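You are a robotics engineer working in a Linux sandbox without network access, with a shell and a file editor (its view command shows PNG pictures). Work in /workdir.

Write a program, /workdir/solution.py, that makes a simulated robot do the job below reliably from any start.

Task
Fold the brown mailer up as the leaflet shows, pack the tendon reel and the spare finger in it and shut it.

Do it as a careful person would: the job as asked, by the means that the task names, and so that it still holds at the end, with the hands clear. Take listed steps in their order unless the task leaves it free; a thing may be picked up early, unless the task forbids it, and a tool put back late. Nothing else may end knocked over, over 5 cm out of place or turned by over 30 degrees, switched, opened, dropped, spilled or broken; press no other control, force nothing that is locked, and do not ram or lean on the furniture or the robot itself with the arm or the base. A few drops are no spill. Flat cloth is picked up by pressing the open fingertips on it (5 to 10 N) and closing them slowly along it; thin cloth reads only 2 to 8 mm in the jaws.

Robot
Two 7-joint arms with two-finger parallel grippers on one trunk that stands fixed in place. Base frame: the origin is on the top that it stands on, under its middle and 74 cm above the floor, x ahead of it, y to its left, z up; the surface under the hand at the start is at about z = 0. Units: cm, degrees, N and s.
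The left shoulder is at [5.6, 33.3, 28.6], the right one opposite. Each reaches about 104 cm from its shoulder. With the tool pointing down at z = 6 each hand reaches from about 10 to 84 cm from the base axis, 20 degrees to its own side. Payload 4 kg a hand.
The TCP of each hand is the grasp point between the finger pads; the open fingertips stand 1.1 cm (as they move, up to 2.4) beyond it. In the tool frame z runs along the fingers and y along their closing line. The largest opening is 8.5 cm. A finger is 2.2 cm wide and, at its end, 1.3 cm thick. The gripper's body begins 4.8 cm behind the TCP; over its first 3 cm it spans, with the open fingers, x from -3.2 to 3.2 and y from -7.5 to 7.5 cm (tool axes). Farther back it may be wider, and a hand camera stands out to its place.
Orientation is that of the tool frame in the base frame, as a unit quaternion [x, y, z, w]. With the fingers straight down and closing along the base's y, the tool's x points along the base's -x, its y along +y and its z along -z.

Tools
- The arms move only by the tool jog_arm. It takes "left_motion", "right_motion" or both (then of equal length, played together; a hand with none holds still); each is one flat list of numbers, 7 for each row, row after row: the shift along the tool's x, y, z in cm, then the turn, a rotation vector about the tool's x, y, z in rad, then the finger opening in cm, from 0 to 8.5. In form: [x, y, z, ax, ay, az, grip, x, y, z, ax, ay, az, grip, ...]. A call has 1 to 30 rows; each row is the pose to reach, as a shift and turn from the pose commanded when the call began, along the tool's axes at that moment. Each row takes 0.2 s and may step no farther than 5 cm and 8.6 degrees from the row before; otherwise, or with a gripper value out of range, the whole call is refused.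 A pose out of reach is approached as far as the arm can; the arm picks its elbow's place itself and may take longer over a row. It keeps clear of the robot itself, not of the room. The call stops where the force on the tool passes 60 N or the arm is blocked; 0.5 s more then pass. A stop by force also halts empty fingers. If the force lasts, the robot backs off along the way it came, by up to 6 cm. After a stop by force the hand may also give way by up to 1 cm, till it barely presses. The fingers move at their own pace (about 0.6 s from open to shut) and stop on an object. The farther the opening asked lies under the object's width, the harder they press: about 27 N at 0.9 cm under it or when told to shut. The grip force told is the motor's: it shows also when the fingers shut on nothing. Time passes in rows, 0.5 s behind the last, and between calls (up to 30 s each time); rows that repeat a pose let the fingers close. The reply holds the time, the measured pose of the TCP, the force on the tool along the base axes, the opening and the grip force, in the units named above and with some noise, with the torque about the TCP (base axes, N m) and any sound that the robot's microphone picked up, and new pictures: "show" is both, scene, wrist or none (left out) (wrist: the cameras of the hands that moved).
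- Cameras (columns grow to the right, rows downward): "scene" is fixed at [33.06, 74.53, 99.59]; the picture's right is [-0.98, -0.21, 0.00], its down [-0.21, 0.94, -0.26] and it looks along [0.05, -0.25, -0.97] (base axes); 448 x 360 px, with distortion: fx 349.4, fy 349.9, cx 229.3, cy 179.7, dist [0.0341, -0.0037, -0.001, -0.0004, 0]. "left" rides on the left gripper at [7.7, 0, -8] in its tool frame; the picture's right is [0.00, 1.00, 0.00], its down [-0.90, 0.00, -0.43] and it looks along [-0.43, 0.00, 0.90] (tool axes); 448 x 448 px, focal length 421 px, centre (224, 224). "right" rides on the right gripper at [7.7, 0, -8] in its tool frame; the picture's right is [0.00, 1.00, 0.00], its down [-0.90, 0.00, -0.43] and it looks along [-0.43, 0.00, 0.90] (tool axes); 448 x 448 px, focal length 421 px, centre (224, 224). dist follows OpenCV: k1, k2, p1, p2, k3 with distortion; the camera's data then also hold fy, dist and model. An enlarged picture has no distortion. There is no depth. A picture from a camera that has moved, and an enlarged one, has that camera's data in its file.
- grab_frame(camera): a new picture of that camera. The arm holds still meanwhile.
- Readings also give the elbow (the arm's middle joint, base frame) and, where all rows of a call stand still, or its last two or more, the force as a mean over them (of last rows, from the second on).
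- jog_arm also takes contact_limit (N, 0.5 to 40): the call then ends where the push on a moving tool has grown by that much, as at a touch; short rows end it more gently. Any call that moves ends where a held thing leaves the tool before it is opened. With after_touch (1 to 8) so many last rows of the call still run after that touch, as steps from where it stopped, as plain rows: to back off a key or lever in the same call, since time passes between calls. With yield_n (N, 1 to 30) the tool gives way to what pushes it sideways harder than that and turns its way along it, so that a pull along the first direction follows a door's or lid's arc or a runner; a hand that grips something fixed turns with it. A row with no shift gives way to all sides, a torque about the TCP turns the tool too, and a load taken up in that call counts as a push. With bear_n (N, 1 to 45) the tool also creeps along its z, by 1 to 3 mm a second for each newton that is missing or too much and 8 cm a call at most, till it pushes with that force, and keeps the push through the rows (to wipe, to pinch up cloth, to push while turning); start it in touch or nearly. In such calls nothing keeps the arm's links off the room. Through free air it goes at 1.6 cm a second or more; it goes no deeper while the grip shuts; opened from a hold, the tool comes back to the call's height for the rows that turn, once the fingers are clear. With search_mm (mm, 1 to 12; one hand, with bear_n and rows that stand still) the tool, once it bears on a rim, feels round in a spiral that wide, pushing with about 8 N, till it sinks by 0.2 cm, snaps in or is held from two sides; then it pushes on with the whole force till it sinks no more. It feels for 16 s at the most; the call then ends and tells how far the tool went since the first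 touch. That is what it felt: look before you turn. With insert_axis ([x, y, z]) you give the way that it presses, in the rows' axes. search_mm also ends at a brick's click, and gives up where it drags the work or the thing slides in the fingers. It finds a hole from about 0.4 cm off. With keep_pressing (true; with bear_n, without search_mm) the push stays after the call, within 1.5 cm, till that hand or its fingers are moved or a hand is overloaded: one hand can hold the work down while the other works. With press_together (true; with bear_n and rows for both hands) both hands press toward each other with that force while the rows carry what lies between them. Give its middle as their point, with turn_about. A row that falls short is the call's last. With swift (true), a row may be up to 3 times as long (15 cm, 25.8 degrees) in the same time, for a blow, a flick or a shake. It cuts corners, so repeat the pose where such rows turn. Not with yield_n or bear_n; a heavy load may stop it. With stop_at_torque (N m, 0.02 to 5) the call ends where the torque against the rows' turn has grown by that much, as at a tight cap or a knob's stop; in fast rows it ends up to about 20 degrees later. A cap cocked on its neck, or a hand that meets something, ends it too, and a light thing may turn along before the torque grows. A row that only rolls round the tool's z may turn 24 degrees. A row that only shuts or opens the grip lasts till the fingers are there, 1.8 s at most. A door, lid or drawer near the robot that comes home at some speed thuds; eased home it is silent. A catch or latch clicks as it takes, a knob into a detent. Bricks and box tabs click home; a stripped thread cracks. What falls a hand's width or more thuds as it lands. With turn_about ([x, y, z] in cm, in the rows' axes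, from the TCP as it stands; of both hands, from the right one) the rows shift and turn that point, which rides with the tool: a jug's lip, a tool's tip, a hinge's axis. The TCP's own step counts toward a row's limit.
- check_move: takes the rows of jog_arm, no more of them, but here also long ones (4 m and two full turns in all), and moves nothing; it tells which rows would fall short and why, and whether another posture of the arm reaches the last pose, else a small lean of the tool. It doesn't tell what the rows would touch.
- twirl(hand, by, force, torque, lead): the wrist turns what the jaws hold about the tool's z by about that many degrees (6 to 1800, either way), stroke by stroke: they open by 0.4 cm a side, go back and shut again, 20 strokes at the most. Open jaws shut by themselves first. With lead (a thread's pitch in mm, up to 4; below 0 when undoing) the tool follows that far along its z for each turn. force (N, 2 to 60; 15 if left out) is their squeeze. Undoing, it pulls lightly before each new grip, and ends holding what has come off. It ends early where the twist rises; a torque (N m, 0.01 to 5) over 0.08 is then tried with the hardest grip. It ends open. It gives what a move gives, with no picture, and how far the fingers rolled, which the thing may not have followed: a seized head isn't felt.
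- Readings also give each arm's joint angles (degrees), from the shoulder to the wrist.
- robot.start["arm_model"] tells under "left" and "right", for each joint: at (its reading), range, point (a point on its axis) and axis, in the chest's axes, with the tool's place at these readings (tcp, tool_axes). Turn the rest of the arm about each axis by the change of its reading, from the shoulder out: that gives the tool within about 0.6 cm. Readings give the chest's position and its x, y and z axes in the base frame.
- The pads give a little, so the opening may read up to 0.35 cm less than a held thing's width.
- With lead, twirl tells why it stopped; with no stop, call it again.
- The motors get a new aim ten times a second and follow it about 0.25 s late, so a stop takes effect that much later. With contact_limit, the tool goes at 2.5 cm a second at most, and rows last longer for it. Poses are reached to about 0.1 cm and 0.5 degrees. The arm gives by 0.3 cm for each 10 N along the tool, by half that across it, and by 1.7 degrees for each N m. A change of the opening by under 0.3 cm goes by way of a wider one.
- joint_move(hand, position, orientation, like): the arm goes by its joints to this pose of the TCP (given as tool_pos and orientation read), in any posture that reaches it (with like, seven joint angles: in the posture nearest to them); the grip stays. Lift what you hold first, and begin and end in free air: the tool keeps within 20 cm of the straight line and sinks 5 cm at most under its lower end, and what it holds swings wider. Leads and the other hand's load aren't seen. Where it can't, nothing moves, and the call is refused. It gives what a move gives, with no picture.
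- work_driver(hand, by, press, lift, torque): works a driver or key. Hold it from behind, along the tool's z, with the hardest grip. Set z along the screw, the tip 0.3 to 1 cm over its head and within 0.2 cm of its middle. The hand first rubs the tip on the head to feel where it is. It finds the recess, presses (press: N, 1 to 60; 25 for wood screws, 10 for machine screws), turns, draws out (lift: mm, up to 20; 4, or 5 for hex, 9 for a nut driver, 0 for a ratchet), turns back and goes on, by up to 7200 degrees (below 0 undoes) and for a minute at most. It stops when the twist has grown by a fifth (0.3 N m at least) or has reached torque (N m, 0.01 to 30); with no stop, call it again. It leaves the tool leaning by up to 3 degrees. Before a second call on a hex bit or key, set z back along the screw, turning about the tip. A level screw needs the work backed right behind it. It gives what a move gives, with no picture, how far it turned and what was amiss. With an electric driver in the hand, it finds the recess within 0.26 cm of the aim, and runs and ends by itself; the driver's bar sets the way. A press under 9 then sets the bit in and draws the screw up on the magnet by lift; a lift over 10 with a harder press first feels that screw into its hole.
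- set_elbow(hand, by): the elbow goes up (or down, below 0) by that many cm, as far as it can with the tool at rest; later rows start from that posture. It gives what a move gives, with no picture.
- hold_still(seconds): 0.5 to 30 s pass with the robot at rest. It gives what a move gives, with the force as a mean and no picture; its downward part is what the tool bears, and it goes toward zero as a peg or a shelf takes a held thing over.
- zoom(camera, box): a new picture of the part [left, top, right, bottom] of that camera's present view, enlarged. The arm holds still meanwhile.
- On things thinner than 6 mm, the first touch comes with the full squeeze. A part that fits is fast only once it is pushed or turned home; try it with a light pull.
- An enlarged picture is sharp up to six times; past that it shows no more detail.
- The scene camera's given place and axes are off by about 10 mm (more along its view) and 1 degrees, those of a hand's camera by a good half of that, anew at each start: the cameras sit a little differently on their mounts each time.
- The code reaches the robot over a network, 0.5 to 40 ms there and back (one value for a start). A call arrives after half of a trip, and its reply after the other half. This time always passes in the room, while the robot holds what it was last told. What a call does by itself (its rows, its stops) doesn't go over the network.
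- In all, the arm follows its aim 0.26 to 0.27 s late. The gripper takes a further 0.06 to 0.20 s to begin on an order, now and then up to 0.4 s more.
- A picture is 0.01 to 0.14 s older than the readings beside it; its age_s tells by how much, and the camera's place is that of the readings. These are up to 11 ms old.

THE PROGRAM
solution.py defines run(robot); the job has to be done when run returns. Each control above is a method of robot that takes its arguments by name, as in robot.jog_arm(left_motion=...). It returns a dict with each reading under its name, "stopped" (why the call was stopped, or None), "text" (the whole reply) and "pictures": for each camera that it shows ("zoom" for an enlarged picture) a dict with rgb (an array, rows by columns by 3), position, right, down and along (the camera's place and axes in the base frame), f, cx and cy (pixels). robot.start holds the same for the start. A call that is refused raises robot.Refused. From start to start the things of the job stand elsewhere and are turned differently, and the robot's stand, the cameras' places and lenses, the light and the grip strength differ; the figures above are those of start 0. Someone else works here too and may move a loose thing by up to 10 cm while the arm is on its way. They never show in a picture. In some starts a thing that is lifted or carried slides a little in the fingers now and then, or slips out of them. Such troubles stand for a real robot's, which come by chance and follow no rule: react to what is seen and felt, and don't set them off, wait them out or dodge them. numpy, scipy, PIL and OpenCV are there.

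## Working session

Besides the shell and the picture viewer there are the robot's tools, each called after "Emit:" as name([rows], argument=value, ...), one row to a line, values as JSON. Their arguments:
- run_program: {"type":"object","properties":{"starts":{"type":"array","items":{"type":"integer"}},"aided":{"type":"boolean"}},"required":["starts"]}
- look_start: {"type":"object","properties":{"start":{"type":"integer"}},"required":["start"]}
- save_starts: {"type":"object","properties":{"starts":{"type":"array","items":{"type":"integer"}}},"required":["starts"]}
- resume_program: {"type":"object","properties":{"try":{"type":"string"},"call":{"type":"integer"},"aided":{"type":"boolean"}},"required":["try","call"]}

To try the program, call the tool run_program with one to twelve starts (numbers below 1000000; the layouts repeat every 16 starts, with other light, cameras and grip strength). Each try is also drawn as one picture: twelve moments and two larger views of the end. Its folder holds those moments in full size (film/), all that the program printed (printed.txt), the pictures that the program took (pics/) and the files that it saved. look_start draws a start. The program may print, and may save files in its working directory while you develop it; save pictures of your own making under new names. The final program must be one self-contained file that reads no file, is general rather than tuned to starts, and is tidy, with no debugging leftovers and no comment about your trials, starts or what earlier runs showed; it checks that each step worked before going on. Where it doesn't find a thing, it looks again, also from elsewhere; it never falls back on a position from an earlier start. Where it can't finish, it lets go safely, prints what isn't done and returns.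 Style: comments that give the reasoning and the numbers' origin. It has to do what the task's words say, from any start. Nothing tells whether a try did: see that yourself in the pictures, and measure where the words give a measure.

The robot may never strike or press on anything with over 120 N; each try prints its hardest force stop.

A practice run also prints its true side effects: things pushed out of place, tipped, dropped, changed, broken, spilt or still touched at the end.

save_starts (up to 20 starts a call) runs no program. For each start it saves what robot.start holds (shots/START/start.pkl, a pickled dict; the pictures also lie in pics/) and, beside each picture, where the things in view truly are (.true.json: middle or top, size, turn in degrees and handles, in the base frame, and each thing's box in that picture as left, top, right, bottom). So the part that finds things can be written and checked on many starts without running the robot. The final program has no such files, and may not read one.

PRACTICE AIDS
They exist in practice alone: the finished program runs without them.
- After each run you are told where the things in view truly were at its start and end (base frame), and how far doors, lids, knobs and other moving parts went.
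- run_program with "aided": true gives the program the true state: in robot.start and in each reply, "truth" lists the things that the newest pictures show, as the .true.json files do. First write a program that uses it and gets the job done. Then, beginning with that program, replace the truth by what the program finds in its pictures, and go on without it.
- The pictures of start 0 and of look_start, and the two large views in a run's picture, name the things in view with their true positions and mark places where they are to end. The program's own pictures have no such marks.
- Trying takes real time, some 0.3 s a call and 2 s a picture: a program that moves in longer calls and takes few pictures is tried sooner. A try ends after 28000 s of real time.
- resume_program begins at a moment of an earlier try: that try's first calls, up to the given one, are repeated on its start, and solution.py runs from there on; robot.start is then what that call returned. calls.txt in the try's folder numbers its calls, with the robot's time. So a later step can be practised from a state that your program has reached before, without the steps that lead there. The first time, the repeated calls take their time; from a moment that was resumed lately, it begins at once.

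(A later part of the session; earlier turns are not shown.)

```bash
cd /workdir; cat src/b_strokes.py
```

```text
# ---------------------------------------------------------------------------- holds
# The blank weighs a quarter of a newton, so the second hand has to hold it for every bend.
# Two fingertips set apart keep it from pivoting.

Hold = namedtuple('Hold', 'kind side pose hover')


def backed_off(pose, by):
    return pose._replace(p=pose.p - pose.R[:, 2] * by)


def press(kind, side, spot, yaw, lean, grip):
    """Both fingertips on a spot of the card; the tool leans about the line through them."""
    R = upright(yaw)
    R = leaned(R, R[:, 0], lean)
    tip = np.array(spot, float) + Z * PAD_X * abs(np.sin(np.radians(lean)))
    pose = Pose(tip - R[:, 2] * tip_z(grip), R, grip)
    return Hold(kind, side, pose, pose._replace(p=pose.p + Z * 2.5 - R[:, 2] * 2.5))


def _holds():
    holds = []
    leans = (-38, -20, 0, 20, 35)
    # One tip on the base, behind the reach of the overbent front wall, yet far enough from the
    # back crease that lifting the wall (3 N) cannot prise the base up.
    for x, angle, turn, lean in itertools.product((-6.5, 0, 6.5), range(0, 181, 30), (-90, 90), leans):
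        spot = np.array([x, 2.0, CARD]) + rot(Z, angle) @ X * 3.5
        if abs(spot[0]) <= 6.6:
            holds.append(press('base', None, spot, angle + turn, lean, 6.3))
    for side, s in SIGN.items():
        for yaw, lean in itertools.product(range(0, 360, 30), leans):
            grip = 5 + 1.8 * np.cos(np.radians(yaw)) ** 2        # the flap is wider than it is long
            holds.append(press('flap', side, (17.7 * s, 0, CARD), yaw, lean, grip))
        for yaw, lean in itertools.product((0, 180), (0, 15, 30, 45)):
            R = leaned(upright(yaw), s * X, lean)
            for x in (2.5, 4, 5.5):                               # beside the thumb notch
                pose = Pose(np.array([x * s, -HALF_Y, 3.0]) - R[:, 2] * tip_z(0), R, 4.2)
                holds.append(Hold('pinch', side, pose, backed_off(pose._replace(p=pose.p - Y * 0.6), 7)))
        # On top of a finished side: the tips lie across its outer edge and leave the wing room to pass.
        for yaw, lean, y in itertools.product((0, 180), (18, 30, 42), (-1, -2)):
            R = leaned(upright(yaw), s * X, lean)
            slope = R[:, 0] * np.sign(R[0, 0]) * s
            tip = np.array([(HALF_X + CARD / 2) * s, y, HEIGHT + CARD]) + slope * (PAD_X - 0.5 / abs(slope[0]))
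            pose = Pose(tip - R[:, 2] * tip_z(4), R, 4)
            holds.append(Hold('rim', side, pose, pose._replace(p=pose.p + Z * 1.5 + s * X * 2.5)))
    return holds


HOLDS = _holds()


# ---------------------------------------------------------------------------- strokes
# A crease gives elastically up to 13 degrees, yields at 1 N cm for each cm of its length, and
# when let go keeps 0.56 of the largest bend.  So a flap that is to stand near 90 degrees is
# bent to about 145.  A stroke is a list of (pose of the tool, fold angles meanwhile).

KEEPS = 0.56
TIP_CORNERS = np.array([(i * x, j * y, z) for i in (1, -1) for j in (1, -1)
                        for x, y, z in ((PAD_X, PAD_Y, 2.4), (0.8, 1.4, 1.85))])


def low_corner(R, out, grip=0):
    """From the TCP to the lowest point of the fingertips' side that faces against `out`."""
    across = int(np.argmax(abs(out @ R[:, :2])))
    half = np.array([PAD_X, grip / 2 + PAD_Y])
    corner = -half * np.sign(R[2, :2].round(3))
    corner[across] = -half[across] * np.sign(out @ R[:, across])
    return R @ np.append(corner, tip_z(grip))


def pushing(name, flat, folds, R):
    """The shut fingers just touching the outer face of a panel at a point of it."""
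    normal = -placement(name, folds)[0][:, 2]
    corners = TIP_CORNERS @ R.T
    height = corners @ normal
    weights = np.exp((height.min() - height) / 0.35)             # hands over smoothly between corners
    offset = weights @ corners / weights.sum()
    return Pose(on_panel(name, flat, folds, 0) - offset + normal * (offset @ normal - height.min()), R, 0)


# A flat flap is started by friction on its free edge.  Long flaps bow under that push; `top` is
# the shape that the first lift ends in, and `rest` what the creases keep of it.
Lift = namedtuple('Lift', 'panel out reach push top rest')
LIFTS = {'front wall': Lift('front wall', -Y, HALF_Y + HEIGHT, 12, {'front wall': 40}, {'front wall': 17}),
         'back wall': Lift('tuck flap', Y, HALF_Y + HEIGHT + LID + TUCK, 4.5,
                           {'back wall': 7, 'lid': 29, 'tuck flap': 8}, {'lid': 6, 'tuck flap': 1})}
LIFTS.update({side: Lift(f'{side} inner wall', s * X, SIDE_END, 5, {f'{side} wall top': 36, f'{side} inner wall': 14},
                         {f'{side} wall top': 13}) for side, s in SIGN.items()})
ON_PAD = 1.5                              # how far above the fingertip a raised edge is to ride


def swung(lift, folds, inward=0.):
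    """From a flat flap's free edge to a point of its outer face, `inward` from that edge."""
    name, reach = lift.panel, lift.reach - inward
    while PANELS[name].crease > reach:
        name = PANELS[name].parent
    return on_panel(name, lift.out[:2] * reach, folds, 0) - lift.out * lift.reach


def first_lift(lift, touching, folds):
    """The poses that start a flat flap: over the table beside its edge, on it, at the edge, and up."""
    beside = touching.p + lift.out * 1.3
    return [(touching._replace(p=p), folds) for p in (beside + Z * 3.5, beside, touching.p, touching.p + swung(lift, lift.top))]


def wall_stroke(name, folds, x, camera, sideways, forward):
    """Raise the front or the back wall by its free edge and overbend it.

    A fingertip pressed against the edge takes it along an arc by friction.  Once the flap is
    steep, the tip pushes its face.  The back wall is led by the far end of the lid, which bows
    meanwhile.  The tip stays there: sliding towards the wall would buckle the lid's crease.
    """
    lift, front = LIFTS[name], name == 'front wall'
    R = leaned(leaned(upright(camera), X, sideways), -lift.out, forward)
    touching = Pose(lift.out * lift.reach + X * x - low_corner(R, lift.out), R, 0)
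    furthest = 143 if front else 139                              # further, the ears are bent backwards
    rest = {**folds, name: KEEPS * furthest, **({} if front else {'lid': 12})}

    def at(angle, preload=0.):
        shape = {name: angle}
        if not front:
            shape['lid'] = np.interp(angle, [0, 9, 45, 65, 90], [6, 26, 29, 29, 20])
            shape['tuck flap'] = np.interp(angle, [0, 9, 50, 70], [1, 6, 6, 2])
        steep = ramp(sum(shape.values()), 80 + forward, 95 + forward)
        p = touching.p + swung(lift, shape, preload * (1 - steep) + ON_PAD * steep) + R[:, 2] * ON_PAD * (1 - steep) + Z * 0.2 * steep
        return touching._replace(p=p), {**folds, **shape}

    first = 17 if front else 0
    angles = np.arange(20, furthest, 7) if front else [1.5, 3, 5, 7, *np.arange(9, furthest, 5)]
    path = first_lift(lift, touching, folds) + [at(first, -1.0)] * 3 + [at(first)]
    path += [at(angle, 0.1 * ramp(angle, 65, 40)) for angle in angles] + [at(furthest)] * 5
    for angle in np.arange(furthest - 8, 61 if front else 45, -8):
        pose, shape = at(angle)
        path.append((pose, shape if angle > rest[name] else rest))
    return path + [(pose._replace(p=pose.p + lift.out + Z * 5), rest)]


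def flap_stroke(name, folds, yaw, outward, forward, twist, height=0):
    """Push an ear or a wing round its upright crease with the shut fingers.

    Ears are pushed low down, where the force has little leverage on their soft wall.  The path
    on a wing spirals inwards, so that friction takes the push off the lid's crease.
    """
    panel = PANELS[name]
    inward = Y if 'front' in name else -Y
    wing = 'wing' in name
    furthest = 158 if wing else 128
    R = leaned(leaned(upright(yaw), panel.out, outward), inward, forward)
    axis = np.cross(panel.out, inward)

    rest = KEEPS * furthest

    def at(angle, pressing=True):
        radius = 4.3 - 0.8 * ramp(angle, 0, 60) if wing else 3.5
        flat = (panel.out[0] * (panel.crease + radius), 17.0 if wing else -inward[1] * (HALF_Y + height))
        now = {**folds, name: angle}
        if pressing and not wing:                                 # the wall gives a little under the push
            now[panel.parent] += 12 * np.cos(np.radians(angle))
        return pushing(name, flat, now, rot(axis, twist * angle) @ R), {**now, name: angle if pressing else max(angle, rest)}

    start = at(0, False)[0]
    start = start._replace(p=start.p - inward * 1.5)
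    back = [at(angle, False) for angle in np.arange(furthest - 12, rest - 22, -12)]
    return ([(backed_off(start, 5), folds), (start, folds)]
            + [at(angle) for angle in [*range(0, furthest, 10)] + [furthest] * 5]
            + back + [(backed_off(back[-1][0], 6), back[-1][1])])


def side_folds(side, folds, raised, rolled):
    """The outer wall pushes the ears in as it rises.  Of the double crease, the first one yields first."""
    ears = {f'{side} {end} ear': max(folds[f'{side} {end} ear'], raised) for end in ('front', 'back')}
    inner = max(min(0.4 * rolled, 14), rolled - 90)
    return {**folds, **ears, f'{side} outer wall': raised, f'{side} wall top': rolled - inner, f'{side} inner wall': inner}


def astride(R, out, x, y, height, grip):
    """The jaws closing along `out`, with the outer finger's pad at x and the tips at a height."""
    low = low_corner(R, out, grip)
    return Pose(out * (x - grip / 2) + Y * (y - low[1]) + Z * (height - low[2]), R, grip)


def side_stroke(side, folds, y, camera, lean):
    """Raise a side's outer wall.

    The double crease above it is only half as strong as its own, so a push on the free edge
    raises the inner wall instead.  That serves as a handle: the jaws shut on it and pull it up.
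    """
    lift = LIFTS[side]
    out, R, grip = lift.out, leaned(upright(camera), Y, lean), 6.8
    touching = Pose(out * SIDE_END + Y * y - low_corner(R, out), R, 0)

    def edge(raised, rolled):
        shift = swung(lift, side_folds(side, folds, raised, rolled))
        return SIDE_END + shift @ out, shift[2]

    def at(x, height, opening, raised, rolled):
        return astride(R, out, x, y, height, opening), side_folds(side, folds, raised, rolled)

    first = lift.rest[f'{side} wall top']
    x, z = edge(0, first)
    below = z - 0.5                                               # the tips clear the outer wall
    path = first_lift(lift, touching, folds)
    path += [at(x + 3.5, 4.5, 0, 0, first), at(x + 1, 4.5, grip, 0, first), at(x + 1, 0.5, grip, 0, first), at(x, 0.5, grip, 0, first)]
    for rolled in range(first + 3, 47, 5):
        x, z = edge(0, rolled)
        path.append(at(x - 0.1, z - below, grip, 0, rolled))
    shut_x, shut_z = edge(0, 90)
    centre, depth = shut_x - CARD / 2, shut_z - (z - below)
    for share in (0.2, 0.4, 0.6, 0.8, 1, 1, 1, 1):
        opening = grip * (1 - share)
        path.append(at((x - grip / 2) * (1 - share) + centre * share + opening / 2, z - below, opening, 0, 45 + 45 * share))
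    for raised in [*range(6, 91, 6), 90, 90, 90]:
        x, z = edge(raised, 90 - raised)
        path.append(at(x - CARD / 2, z - depth, 0, raised, 90 - raised))
    path += [at(x + 0.8 * opening, z - depth, opening, 90 - 6 * opening, 6 * opening) for opening in (1.7, 3.4, 5.1, grip, grip)]
    return path + [at(x + 0.8 * grip, z + 1.5, grip, 50, 40)]


def roll_stroke(side, folds, y, camera, lean):
    """Roll a raised side's inner wall over the ears and squeeze until its tab clicks home.

    One finger of the half open jaws leads the inner wall over.  By then the other one has come
    down outside the outer wall, and shutting the jaws finishes the fold.
    """
    out, R, grip = LIFTS[side].out, leaned(upright(camera), Y, lean), 4.6

    def leading(raised, rolled, away=0.):
        now = side_folds(side, folds, raised, rolled)
        point = out * SIDE_END + swung(LIFTS[side], now, 2.3)
        slope = np.radians(raised + rolled)
        shoulder = max(0.68 * np.sin(slope) + 0.55 * np.cos(slope), 0) / max(np.sin(slope), 0.5)
        return astride(R, out, point @ out + shoulder + away + PAD_Y + grip, y, point[2], grip), now

    def squeezing(opening, height, slack, rolled):
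        x = HALF_X + CARD / 2 + slack - max(0.84 - opening, 0) / 2
        return astride(R, out, x, y, height, opening), side_folds(side, folds, 90, rolled)

    start = leading(50, 40, 2.5)
    path = [(backed_off(start[0], 4), start[1]), start]
    path += [leading(*state) for state in ((50, 40), (54, 44), (58, 49), (62, 55), (65, 62), (68, 69), (70, 76),
                                           (72, 83), (74, 90), (75, 97), (77, 103))]
    path += [squeezing(*row) for row in ((grip, 5.8, 1.2, 96), (grip, 5.4, 0.6, 100), (grip, 4.7, 0.3, 110), (grip, 4.0, 0.3, 119),
                                         (4.2, 3.4, 0.3, 128), (3.4, 3.0, 0.3, 140), (2.6, 3.0, 0.3, 150),
                                         (1.8, 3.0, 0.2, 162), (1.2, 3.0, 0.1, 172))]
    path += [squeezing(0, 3.0, 0, 180)] * 6
    opened = squeezing(3.0, 3.0, 1.08, 180)
    return path + [opened] * 3 + [(backed_off(opened[0], 7), opened[1])]


def tuck_stroke(folds, x, camera, sideways):
    """Bend the tuck flap by pressing on its top edge and leading that forward and down.

    The force then points at the lid's own crease, which stays unbent.
    """
    R = leaned(upright(camera), X, sideways)
    corner = low_corner(R, -Y)
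    furthest = 140
    rest = KEEPS * furthest

    def at(angle, preload):
        now = {**folds, 'tuck flap': angle}
        on_edge = ramp(angle, 95, 75)                             # before that, mid-pad lies on the edge
        flat = (x, 21.15 + TUCK - preload - PAD_X * (1 - on_edge))
        return Pose(on_panel('tuck flap', flat, now, CARD / 2 * ramp(angle, 30, 0)) + Y * PAD_X * on_edge - corner, R, 0), now

    touching = at(0, 0)[0]
    path = [(touching._replace(p=touching.p + Z * height), folds) for height in (4, 1.2, 0)]
    path += [at(0, 0.15)] * 2 + [at(a, 0.2 + 0.2 * ramp(a, 5, 20) * ramp(a, 80, 50)) for a in range(4, furthest, 8)]
    path += [at(furthest, 0)] * 5
    path += [(at(a, 0)[0], {**folds, 'tuck flap': max(a, rest)}) for a in range(furthest - 12, 85, -12)]
    return path + [(path[-1][0]._replace(p=path[-1][0].p + Z * 7), {**folds, 'tuck flap': rest})]


def shut_stroke(folds, x, camera, sideways):
    """Bring the lid down with one finger while the other keeps the tuck flap bent.

    The flap's edge only clears the front wall when it is bent past 107 degrees, more than it
    keeps by itself.  Lid and flap form a roof, and the jaws squeeze its two slopes.
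    """
    R = leaned(upright(camera), X, sideways)

    def at(lid, tuck, reach, grip):
        """The rear fingertip's inner edge lies on the lid, `reach` from its crease."""
        now = {**folds, 'lid': lid, 'tuck flap': tuck}
        corner = R @ [-PAD_X * np.sign(round(R[2, 0], 3)), 0, tip_z(grip)] + Y * grip / 2
        return Pose(on_panel('lid', (x, 11.15 + reach), now, 0) - corner, R, grip), now

    loose = folds['tuck flap']
    start = at(0, loose, 7.8, OPEN)[0]
    start = start._replace(p=start.p + Y * 1.3)
    path = [(start._replace(p=start.p + Z * 7), folds), (start, folds)]
    path += [at(lid, loose, 7.8, OPEN) for lid in range(0, 41, 8)] + [at(40, loose, 7.8, g) for g in (7.4, 6.3, 5.2, 5.2)]
    path += [at(*row, 5.2) for row in ((43, 90, 7.0), (46, 103, 6.2), (49, 114, 5.2), (52, 121, 4.4), (56, 122, 4.2),
                                       (60, 120, 4.4), (64, 118, 4.6), (68, 116, 4.8))]
    path += [at(68, 104, 4.8, g) for g in (6.3, 7.4, OPEN, OPEN)]
    path += [at(lid, 172 - lid if lid < 82 else 90, reach, OPEN) for lid, reach in ((73, 5), (78, 5.4), (83, 6), (87, 6.6), (90, 7))]
    shut = path[-1][1]
    return path + [path[-1]] * 4 + [(path[-1][0]._replace(p=path[-1][0].p + Z * 5), shut)]


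# ---------------------------------------------------------------------------- steps

def some(items, count):
    """So many items spread evenly over a list, with both of its ends."""
    return [items[k] for k in np.linspace(0, len(items) - 1, count).round().astype(int)]


def stacked(poses):
    return Pose(*(np.array(part, float) for part in zip(*poses)))


class Step:
    """One bend, with all the strokes and holds that keep clear of the card and of each other."""

    def __init__(self, kind, subject, folds, touched, make, choices, may_hold):
        self.kind, self.subject, self.before = kind, subject, folds
        self.touched, self.make, self.choices, self.may_hold = touched, make, list(choices), may_hold
        self.after = make(*self.choices[0])[-1][1]
        self.strokes = None

    def prepare(self):
        if self.strokes is not None:
            return self
        states = [folds for _, folds in self.make(*self.choices[0])]
        keys = sorted({0, 1, *some(range(2, len(states)), 14)})
        others = [name for name in PANELS if name not in self.touched]
        dots = {k: (raised_dots(states[k], self.touched), raised_dots(states[k], others)) for k in keys}
        self.strokes, room = [], []
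        for choice in self.choices:
            stroke = [pose for pose, _ in self.make(*choice)]
            gap = 9
            for k in keys:
                # The links may graze the flap that is being pushed; it gives way.
                gap = min(gap, hand_gap(stroke[k], dots[k][0], slice(2, None)) + 0.6,
                          hand_gap(stroke[k], dots[k][1]), lowest_link(stroke[k]) - CARD)
                if gap < 0.3:
                    break
            else:
                self.strokes.append(stroke)
                room.append(gap)
        self.stroke_room = np.array(room)
        self.keys = stacked([stacked(some(stroke, 9)) for stroke in self.strokes])

        swept = np.concatenate([part for k in keys for part in dots[k]])
        self.holds, room = [], []
        for hold in filter(self.may_hold, HOLDS):
            gripped = {'pinch': ['front wall'], 'rim': [f'{hold.side} {part}' for part in (
                'outer wall', 'wall top', 'inner wall', 'front ear', 'back ear')]}.get(hold.kind, [])
            rest = np.concatenate([raised_dots(states[k], set(PANELS) - set(gripped)) for k in keys]) if gripped else swept
            gap = min(hand_gap(hold.pose, swept, slice(2, None)), hand_gap(hold.pose, rest, slice(0, 2)) + 0.2,
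                      hand_gap(hold.hover, np.concatenate(dots[0])), lowest_link(hold.pose) - CARD)
            if gap >= 0.3:
                self.holds.append(hold)
                room.append(gap)
        self.hold_room = np.array(room)
        self.hold_poses = stacked([hold.pose for hold in self.holds])
        holder = hand_balls(*self.hold_poses)[:, None]
        self.apart = np.array([balls_gap(hand_balls(*stacked(some(stroke, 16))), BALLS[:, 3], holder, BALLS[:, 3]).min(1)
                               for stroke in self.strokes])
        # A push that passes the holder at a distance twists the card under it; it slips near 130 N cm.
        self.twist = np.zeros_like(self.apart)
        if self.kind == 'wall':
            tips = [poses.p + poses.R[..., 2] * 2 for poses in (stacked([stroke[2] for stroke in self.strokes]), self.hold_poses)]
            self.twist = abs(tips[0][:, None, 0] - tips[1][:, 0]) * LIFTS[self.subject].push
            self.apart = np.minimum(self.apart, (105 - self.twist) / 10)
        return self


def wall_step(name, folds):
    front = name == 'front wall'
    choices = itertools.product((-5.5, -2.6, 2.6, 5.5) if front else (-3.8, 3.8), (-90, 90), (0, -14, 14, -28, 28), (0, 10))
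    touched = [name] if front else [name, 'lid', 'tuck flap']
    return Step('wall', name, folds, touched, lambda *choice: wall_stroke(name, folds, *choice), choices,
                lambda hold: hold.kind == ('base' if front else 'flap'))


def ear_step(side, end, folds):
    name = f'{side} {end} ear'
    choices = itertools.product(range(0, 360, 45), (0, 18, 36, 50), (0, -15, 15), (0, 0.35), (1.6, 2.6))
    return Step('ear', name, folds, [name], lambda *choice: flap_stroke(name, folds, *choice), choices,
                lambda hold: hold.kind == 'flap')


def side_step(side, kind, folds):
    touched = [f'{side} {part}' for part in ('outer wall', 'wall top', 'inner wall', 'front ear', 'back ear')]
    choices = itertools.product((-2.2, 2.2) if kind == 'side' else (-1.2, 0, 1.2), (-90, 90), (0, -12, 12, -24, -36))
    stroke = side_stroke if kind == 'side' else roll_stroke
    return Step(kind, side, folds, touched, lambda *choice: stroke(side, folds, *choice), choices,
                lambda hold: hold.kind == 'pinch')


def wing_step(side, folds):
    name = f'{side} lid wing'
    choices = itertools.product(range(0, 360, 45), (0, 20, 40), (0, 15, 30, 45), (0, 0.3, 0.6))
    return Step('wing', name, folds, [name], lambda *choice: flap_stroke(name, folds, *choice), choices,
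                lambda hold: hold.kind in ('pinch', 'rim'))


def tuck_step(folds):
    choices = itertools.product((-3.5, 0, 3.5), (-90, 90), (0, -12, 12, -24, 24))
    return Step('tuck', 'tuck flap', folds, ['tuck flap'], lambda *choice: tuck_stroke(folds, *choice), choices,
                lambda hold: hold.kind in ('pinch', 'rim'))


def shut_step(folds):
    choices = itertools.product((-2.5, 0, 2.5), (0, 180), (0, -12, 12, -24, 24))
    return Step('shut', 'lid', folds, ['lid', 'tuck flap', 'front wall'], lambda *choice: shut_stroke(folds, *choice),
                choices, lambda hold: hold.kind == 'rim')


def leaflet_steps():
    """The bends in the leaflet's order; the packing comes before the first wing."""
    steps = []

    def add(make, *arguments):
        steps.append(make(*arguments, steps[-1].after if steps else {}))

    add(wall_step, 'front wall')
    add(wall_step, 'back wall')
    for side, end in itertools.product(SIGN, ('back', 'front')):
        add(ear_step, side, end)
    for side, kind in itertools.product(SIGN, ('side', 'roll')):
        add(side_step, side, kind)
    steps[-1].after = {**steps[-1].after, 'front wall': 90, 'back wall': 90}   # the ears pull them upright
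    for side in SIGN:
        add(wing_step, side)
    add(tuck_step)
    add(shut_step)
    return steps
```

```bash
cd /workdir; cat src/c_plan.py
```

```text
# ---------------------------------------------------------------------------- the room

Table = namedtuple('Table', 'yaw low high')        # extent along its own axes; its +Y is towards the wall
Thing = namedtuple('Thing', 'site size')           # lying on the table: (x, y, yaw) and its box


def to_local(site, points):
    return (np.asarray(points, float) - [site[0], site[1], 0]) @ rot(Z, site[2])


def box_distance(points, low, high):
    beyond = np.maximum(np.subtract(low, points), points - high)
    return norm(np.maximum(beyond, 0)) + np.minimum(beyond.max(-1), 0)


def rod_distance(points, a, b, radius):
    a, b = np.array(a, float), np.array(b, float)
    along = np.clip((points - a) @ (b - a) / ((b - a) @ (b - a)), 0, 1)
    return norm(points - a - along[..., None] * (b - a)) - radius


class Room:
    """Distance to everything that must not be touched, kept on a grid."""
    CORNER, CELL, SHAPE = np.array([-66, -105, 0.]), 1.5, (112, 141, 56)

    def __init__(self, table, leaflet):
        self.table = table
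        self.points = p = self.CORNER + np.moveaxis(np.indices(self.SHAPE, 'f4'), 0, -1) * self.CELL
        far = 300
        parts = [rod_distance(p, shoulder - 40 * Z, shoulder, 4.7) for shoulder in SHOULDER.values()]
        parts += [np.maximum(norm(p[..., :2] + (1.5, 0)) - 4.6, p[..., 2] - 9),   # the trunk's foot,
                  box_distance(p, (-12, -3, 8), (8, 3, 13)),                   # its bracket
                  rod_distance(p, (-1, 0, 10), (-22, 0, 75), 3.5)]            # and its pole
        q = to_local(leaflet, p)                                              # an easel leaning back
        parts.append(np.maximum(box_distance(q, (-21.3, -9.8, -9), (21.3, far, 27)),
                                -(q[..., 1] + 9.8) * 0.87 + q[..., 2] * 0.49))
        # The wall is behind the table, and other furniture, with things on it, may stand at its ends.
        q = to_local((0, 0, table.yaw), p)
        parts.append(table.high[1] + 1 - q[..., 1])
        end = np.minimum(table.high[0] - q[..., 0], q[..., 0] - table.low[0])
        parts += [np.maximum(end + 3, q[..., 2] - 20), np.maximum(end + 10, q[..., 2] - 38)]
        self.fixed = self.grid = np.minimum.reduce(parts).astype('f4')

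    def set_things(self, things):
        self.grid = self.fixed.copy()
        for thing in things:
            q = to_local(thing.site, self.points[:, :, :12])
            half = np.array(thing.size) / 2
            near = box_distance(q, -half * [1, 1, 9], half * [1, 1, 2])
            self.grid[:, :, :12] = np.minimum(self.grid[:, :, :12], near)

    def gap(self, points):
        index = np.moveaxis((np.asarray(points) - self.CORNER) / self.CELL, -1, 0)
        return ndimage.map_coordinates(self.grid, index, order=1, mode='nearest')

    def arm_gap(self, balls):
        """The two balls next to the shoulder are left out: they always overlap its own column."""
        keep = np.r_[:len(BALLS) + 5, -3:0]
        return (self.gap(balls[..., keep, :]) - ARM_RADII[keep]).min(-1)

    def on_table(self, points):
        """How far inside the table's edge."""
        q = to_local((0, 0, self.table.yaw), points)[..., :2]
        return np.minimum(q - self.table.low, self.table.high - q).min(-1)


# ---------------------------------------------------------------------------- choosing strokes and sites

def placed(sites, poses):
    """Poses of the mailer frame in the base frame, for one site or an array of them."""
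    sites = np.asarray(sites, float)
    sites = sites.reshape(sites.shape[:-1] + (1,) * (np.ndim(poses.p) - 1) + (3,))
    turn = rot(Z, sites[..., 2])
    return Pose(apply(turn, poses.p) + sites * [1, 1, 0], turn @ poses.R, poses.grip)


def comfort(room, hand, poses):
    """Least margin of each pose, to the joints' limits and (less 1 cm) to the room."""
    ease = posture(hand, poses.p, poses.R)[2]
    fine = ease > 0
    balls = arm_balls(hand, poses.p[fine], poses.R[fine], np.broadcast_to(poses.grip, ease.shape)[fine])[0]
    ease[fine] = np.minimum(ease[fine], room.arm_gap(balls) - 1)
    return ease


def margins(room, step, sites, worker):
    """Margins of all of a step's strokes and holds at these sites; over 3 cm is as good as any."""
    strokes = comfort(room, worker, placed(sites, step.keys)).min(-1)
    holding = placed(sites, step.hold_poses)
    holds = np.minimum(comfort(room, OTHER[worker], holding), room.on_table(holding.p + holding.R[..., 2] * 2) - 4.5)
    return (np.minimum(strokes, np.minimum(3 * step.stroke_room, 3)),
            np.minimum(holds, np.minimum(3 * step.hold_room, 3)))


def best_margin(room, step, sites):
    """For each site, the margin of the step's best pair of stroke and hold."""
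    best = np.full(len(sites), -9.)
    for worker, k in itertools.product(HANDS, range(0, len(sites), 100)):
        strokes, holds = margins(room, step.prepare(), sites[k:k + 100], worker)
        pairs = np.minimum(np.minimum(strokes[:, :, None], holds[:, None]), 2 * step.apart)
        best[k:k + 100] = np.maximum(best[k:k + 100], pairs.max((1, 2)))
    return best


Plan = namedtuple('Plan', 'margin worker stroke hold')


def plans(room, step, site, held=None):
    """The ways to do a step where the mailer lies, best first; `held` is the (hand, hold) in use."""
    options = []
    for worker in HANDS:
        strokes, holds = margins(room, step.prepare(), site, worker)
        pairs = np.minimum(np.minimum(strokes[:, None], holds), 2 * step.apart)
        merit = pairs + 0.15 * (strokes[:, None] + holds + np.minimum(step.apart, 4)) - step.twist / 60
        merit -= 0.03 * lean_of(step.keys.R[:, 2, None]) + 0.01 * lean_of(step.hold_poses.R)   # upright is surer
        merit += [held is not None and held[0] != worker and held[1] is hold for hold in step.holds]
        options += [(-merit[i, j], pairs[i, j], worker, i, j) for i, j in zip(*np.nonzero(pairs > 0))]
    for _, margin, worker, i, j in sorted(options)[:400]:
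        working = arm_balls(worker, *placed(site, Pose(*(part[i] for part in step.keys))))[0]
        holding = arm_balls(OTHER[worker], *placed(site, step.holds[j].pose))[0]
        links = slice(len(BALLS) - 2, None)
        if min(balls_gap(working, ARM_RADII, holding[links], ARM_RADII[links]).min(),
               balls_gap(working[:, links], ARM_RADII[links], holding, ARM_RADII).min()) > 2.5:
            yield Plan(margin, worker, step.strokes[i], step.holds[j])


class Slides:
    """All the sites that the card can be slid to without brushing anything, and the ways there."""
    REACH, CELL, TURN = 32, 1.0, 5

    def __init__(self, room, site, folds):
        self.room = room
        rim = np.concatenate([on_panel(name, along_outline(panel.outline, 3), folds) for name, panel in PANELS.items()])
        self.rim = rim[np.unique((rim / 1.5).round(), axis=0, return_index=True)[1]]
        steps = np.arange(-self.REACH, self.REACH + 1) * self.CELL
        # A flat blank can only be drawn along under the fingertips, which does not turn it.
        turns = np.arange(0, 360, self.TURN) if 'front wall' in folds else [0]
        self.sites = site + np.stack(np.meshgrid(steps, steps, turns, indexing='ij'), -1)
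        # A card that starts close to something may keep that distance at first.
        self.start = np.array(site, float)
        self.least = min(self.clearance(self.start) - 0.15, 1.2)
        free = np.stack([self.is_free(layer) for layer in np.moveaxis(self.sites, 2, 0)], -1)
        index = np.arange(free.size).reshape(free.shape)
        links = []
        for move in itertools.product((-1, 0, 1), repeat=3):
            if move > (0, 0, 0) and abs(move[2]) < len(turns):
                neighbour = np.roll(index, move, (0, 1, 2))
                both = free & free.flat[neighbour]
                both[[0, -1]] = both[:, [0, -1]] = False
                cost = norm(np.multiply(move, (self.CELL, self.CELL, self.TURN * 0.2)))
                links.append((index[both], neighbour[both], np.full(both.sum(), cost)))
        a, b, cost = map(np.concatenate, zip(*links))
        self.cost, self.previous = dijkstra(sparse.csr_matrix((cost, (a, b)), shape=(free.size,) * 2), False,
                                            index[self.REACH, self.REACH, 0], return_predecessors=True)
        self.coarse = (index[2::3, 2::3, ::2] if len(turns) > 1 else index[::2, ::2]).ravel()
        self.sites = self.sites.reshape(-1, 3)

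    def clearance(self, sites):
        return self.room.gap(placed(sites, Pose(self.rim, np.eye(3), 0)).p).min(-1)

    def is_free(self, sites):
        corners = placed(sites, Pose(np.pad(PANELS['base'].outline, ((0, 0), (0, 1))), np.eye(3), 0)).p
        support = self.room.on_table(corners)
        away = norm((sites - self.start)[..., :2]) + abs(wrap((sites - self.start)[..., 2])) * 0.2
        free = (support.mean(-1) > 4) | (away < 6)
        free[free] = self.clearance(sites[free]) > np.minimum(self.least + 0.08 * away[free], 1.2)
        return free

    def route(self, goal):
        """Sites along the way to one of self.sites, with the grid's stairs cut off."""
        cells = [goal]
        while self.previous[cells[-1]] >= 0:
            cells.append(self.previous[cells[-1]])
        sites = self.sites[cells[::-1]]
        sites[:, 2] = np.unwrap(sites[:, 2], period=360)
        route, k = [sites[0]], 0
        while k < len(sites) - 1:
            for j in range(len(sites) - 1, k, -1):
                line = np.linspace(sites[k], sites[j], j - k + 1)[1:]
                if j == k + 1 or self.is_free(line).all():
                    break
            route += list(line)
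            k = j
        return np.array(route)


def better_sites(room, slides, steps):
    """Indices of reachable sites that suit the longest run of the coming steps, best first."""
    cells = slides.coarse[np.isfinite(slides.cost[slides.coarse])]
    cells = cells[slides.clearance(slides.sites[cells]) > min(slides.least, 1.2)]
    least, runs = np.full(len(cells), 2.), []
    for step in steps:
        least = np.minimum(least, best_margin(room, step, slides.sites[cells]))
        cells, least = cells[least > 0.4], least[least > 0.4]
        if not len(cells):
            break
        order = np.argsort(slides.cost[cells] * 0.02 - least)
        runs.append(cells[order[:12]])
        cells, least = cells[order[:900]], least[order[:900]]
    return [cell for run in runs[::-1] for cell in run]


# ---------------------------------------------------------------------------- ways through free air

def polar(hand, pose):
    """A pose as heading and distance from the arm's column, height, lean (2) and roll.

    Straight lines in these numbers never turn the camera through the column's direction, where
    the last joint ends.
    """
    offset, axis = pose.p - SHOULDER[hand], pose.R[:, 2]
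    lean = lean_of(pose.R) * -axis[:2] / (norm(axis[:2]) + 1e-12)
    straight = leaned(pose.R, lean + 1e-12, -norm(lean))
    return np.array([heading(offset), norm(offset[:2]), pose.p[2], *lean, wrap(heading(straight[:, 0]) - heading(offset))])


def from_polar(hand, rows, grip):
    rows = np.asarray(rows, float)
    p = SHOULDER[hand] * [1, 1, 0] + rot(Z, rows[:, 0])[..., 0] * rows[:, 1:2] + rows[:, 2:3] * Z
    lean = Rotation.from_rotvec(np.radians(np.stack([-rows[:, 4], rows[:, 3], 0 * rows[:, 0]], -1))).as_matrix()
    return Pose(p, lean @ upright(rows[:, 0] + rows[:, 5]), np.full(len(rows), grip))


POLAR_CM = np.array([0.75, 1, 1, 0.5, 0.5, 0.4])                 # what a unit of each is worth as a way


def air_route(room, hand, start, goal, other_balls, card_dots, load=()):
    """Poses from start to goal that keep clear of everything, or None.

    Tried in turn: straight, up and over, and by way of random poses.  `load` are balls (x, y, z,
    radius) in the tool frame.  Next to its ends a way need be no roomier than they are.
    """
    a, b = polar(hand, start), polar(hand, goal)
    load = np.reshape(load, (-1, 4))

    def rough(poses):
        balls, ease = arm_balls(hand, *poses)
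        gaps = [ease + 1.5, room.arm_gap(balls), balls_gap(balls, ARM_RADII, other_balls, ARM_RADII) - 0.5,
                (balls[..., 2] - ARM_RADII).min(-1) - 0.5]
        if len(load):
            carried = poses.p[:, None] + load[:, :3] @ np.swapaxes(poses.R, -1, -2)
            gaps += [(room.gap(carried) - load[:, 3]).min(-1), balls_gap(carried, load[:, 3], card_dots, np.zeros(len(card_dots))),
                     balls_gap(carried, load[:, 3], other_balls, ARM_RADII)]
        return np.array(gaps)

    def fine(poses):
        return np.array([hand_gap(Pose(*pose), card_dots) for pose in zip(*poses)])

    def candidates():
        yield [a, b]
        for height in (max(a[2], b[2]) + 3, 14, 20, 26, 32, 38):
            up = [np.r_[end[:2], max(end[2], height), end[3:]] for end in (a, b)]
            yield [a, *up, b]
            yield [a, up[0], np.r_[(a[0] + b[0]) / 2, 42, height, 0, 0, (a[5] + b[5]) / 2], up[1], b]
        random = np.random.default_rng(0)
        for k in range(600):
            spread = np.array([14, 8, 6, 12, 12, 25]) * (0.5 + k / 400)
            ends = [polar(hand, backed_off(end, random.uniform(0, 9))) + [0, 0, random.uniform(0, 8), 0, 0, 0]
                    for end in (start, goal)]
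            vias = [ends[0] + (ends[1] - ends[0]) * share + random.normal(size=6) * spread + [0, 0, 8, 0, 0, 0]
                    for share in ((0.5,) if k % 2 else (0.25, 0.75))]
            yield [a, ends[0], *vias, ends[1], b]

    at_ends = from_polar(hand, [a, b], goal.grip)
    rough_ends, fine_ends = rough(at_ends), fine(at_ends)
    for corners in candidates():
        rows = np.concatenate([[a]] + [np.linspace(u, v, int(norm((v - u) * POLAR_CM) / 1.5) + 2)[1:]
                                       for u, v in zip(corners, corners[1:])])
        gone = np.r_[0, np.cumsum(norm(np.diff(rows, axis=0) * POLAR_CM))]

        def wanted(ends):
            return np.minimum(np.minimum(ends[..., :1] + 0.05 * gone, ends[..., 1:] + 0.05 * (gone[-1] - gone)), 1.6) - 0.15

        poses = from_polar(hand, rows, goal.grip)
        if (rough(poses) >= wanted(rough_ends)).all() and (fine(poses) >= wanted(fine_ends)).all():
            return [Pose(*pose) for pose in zip(*poses)][1:]
    return None


def resting_poses(room, hand, near, avoid):
    """High, upright poses for an idle hand that keep clear of these arm balls, nearest first."""
    rows = np.array(list(itertools.product(range(-150, 151, 12), (30, 38, 46, 54), (27, 34), [0], [0], (-90, 0, 90))))
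    poses = from_polar(hand, rows, near.grip)
    balls = arm_balls(hand, *poses)[0]
    margin = np.minimum(comfort(room, hand, poses), balls_gap(balls[:, None], ARM_RADII, avoid, ARM_RADII).min(1) / 2.5)
    cost = norm((rows - polar(hand, near)) * POLAR_CM) - 12 * np.minimum(margin, 4)
    return [Pose(*(part[k] for part in poses)) for k in np.argsort(cost) if margin[k] > 1.5]
```

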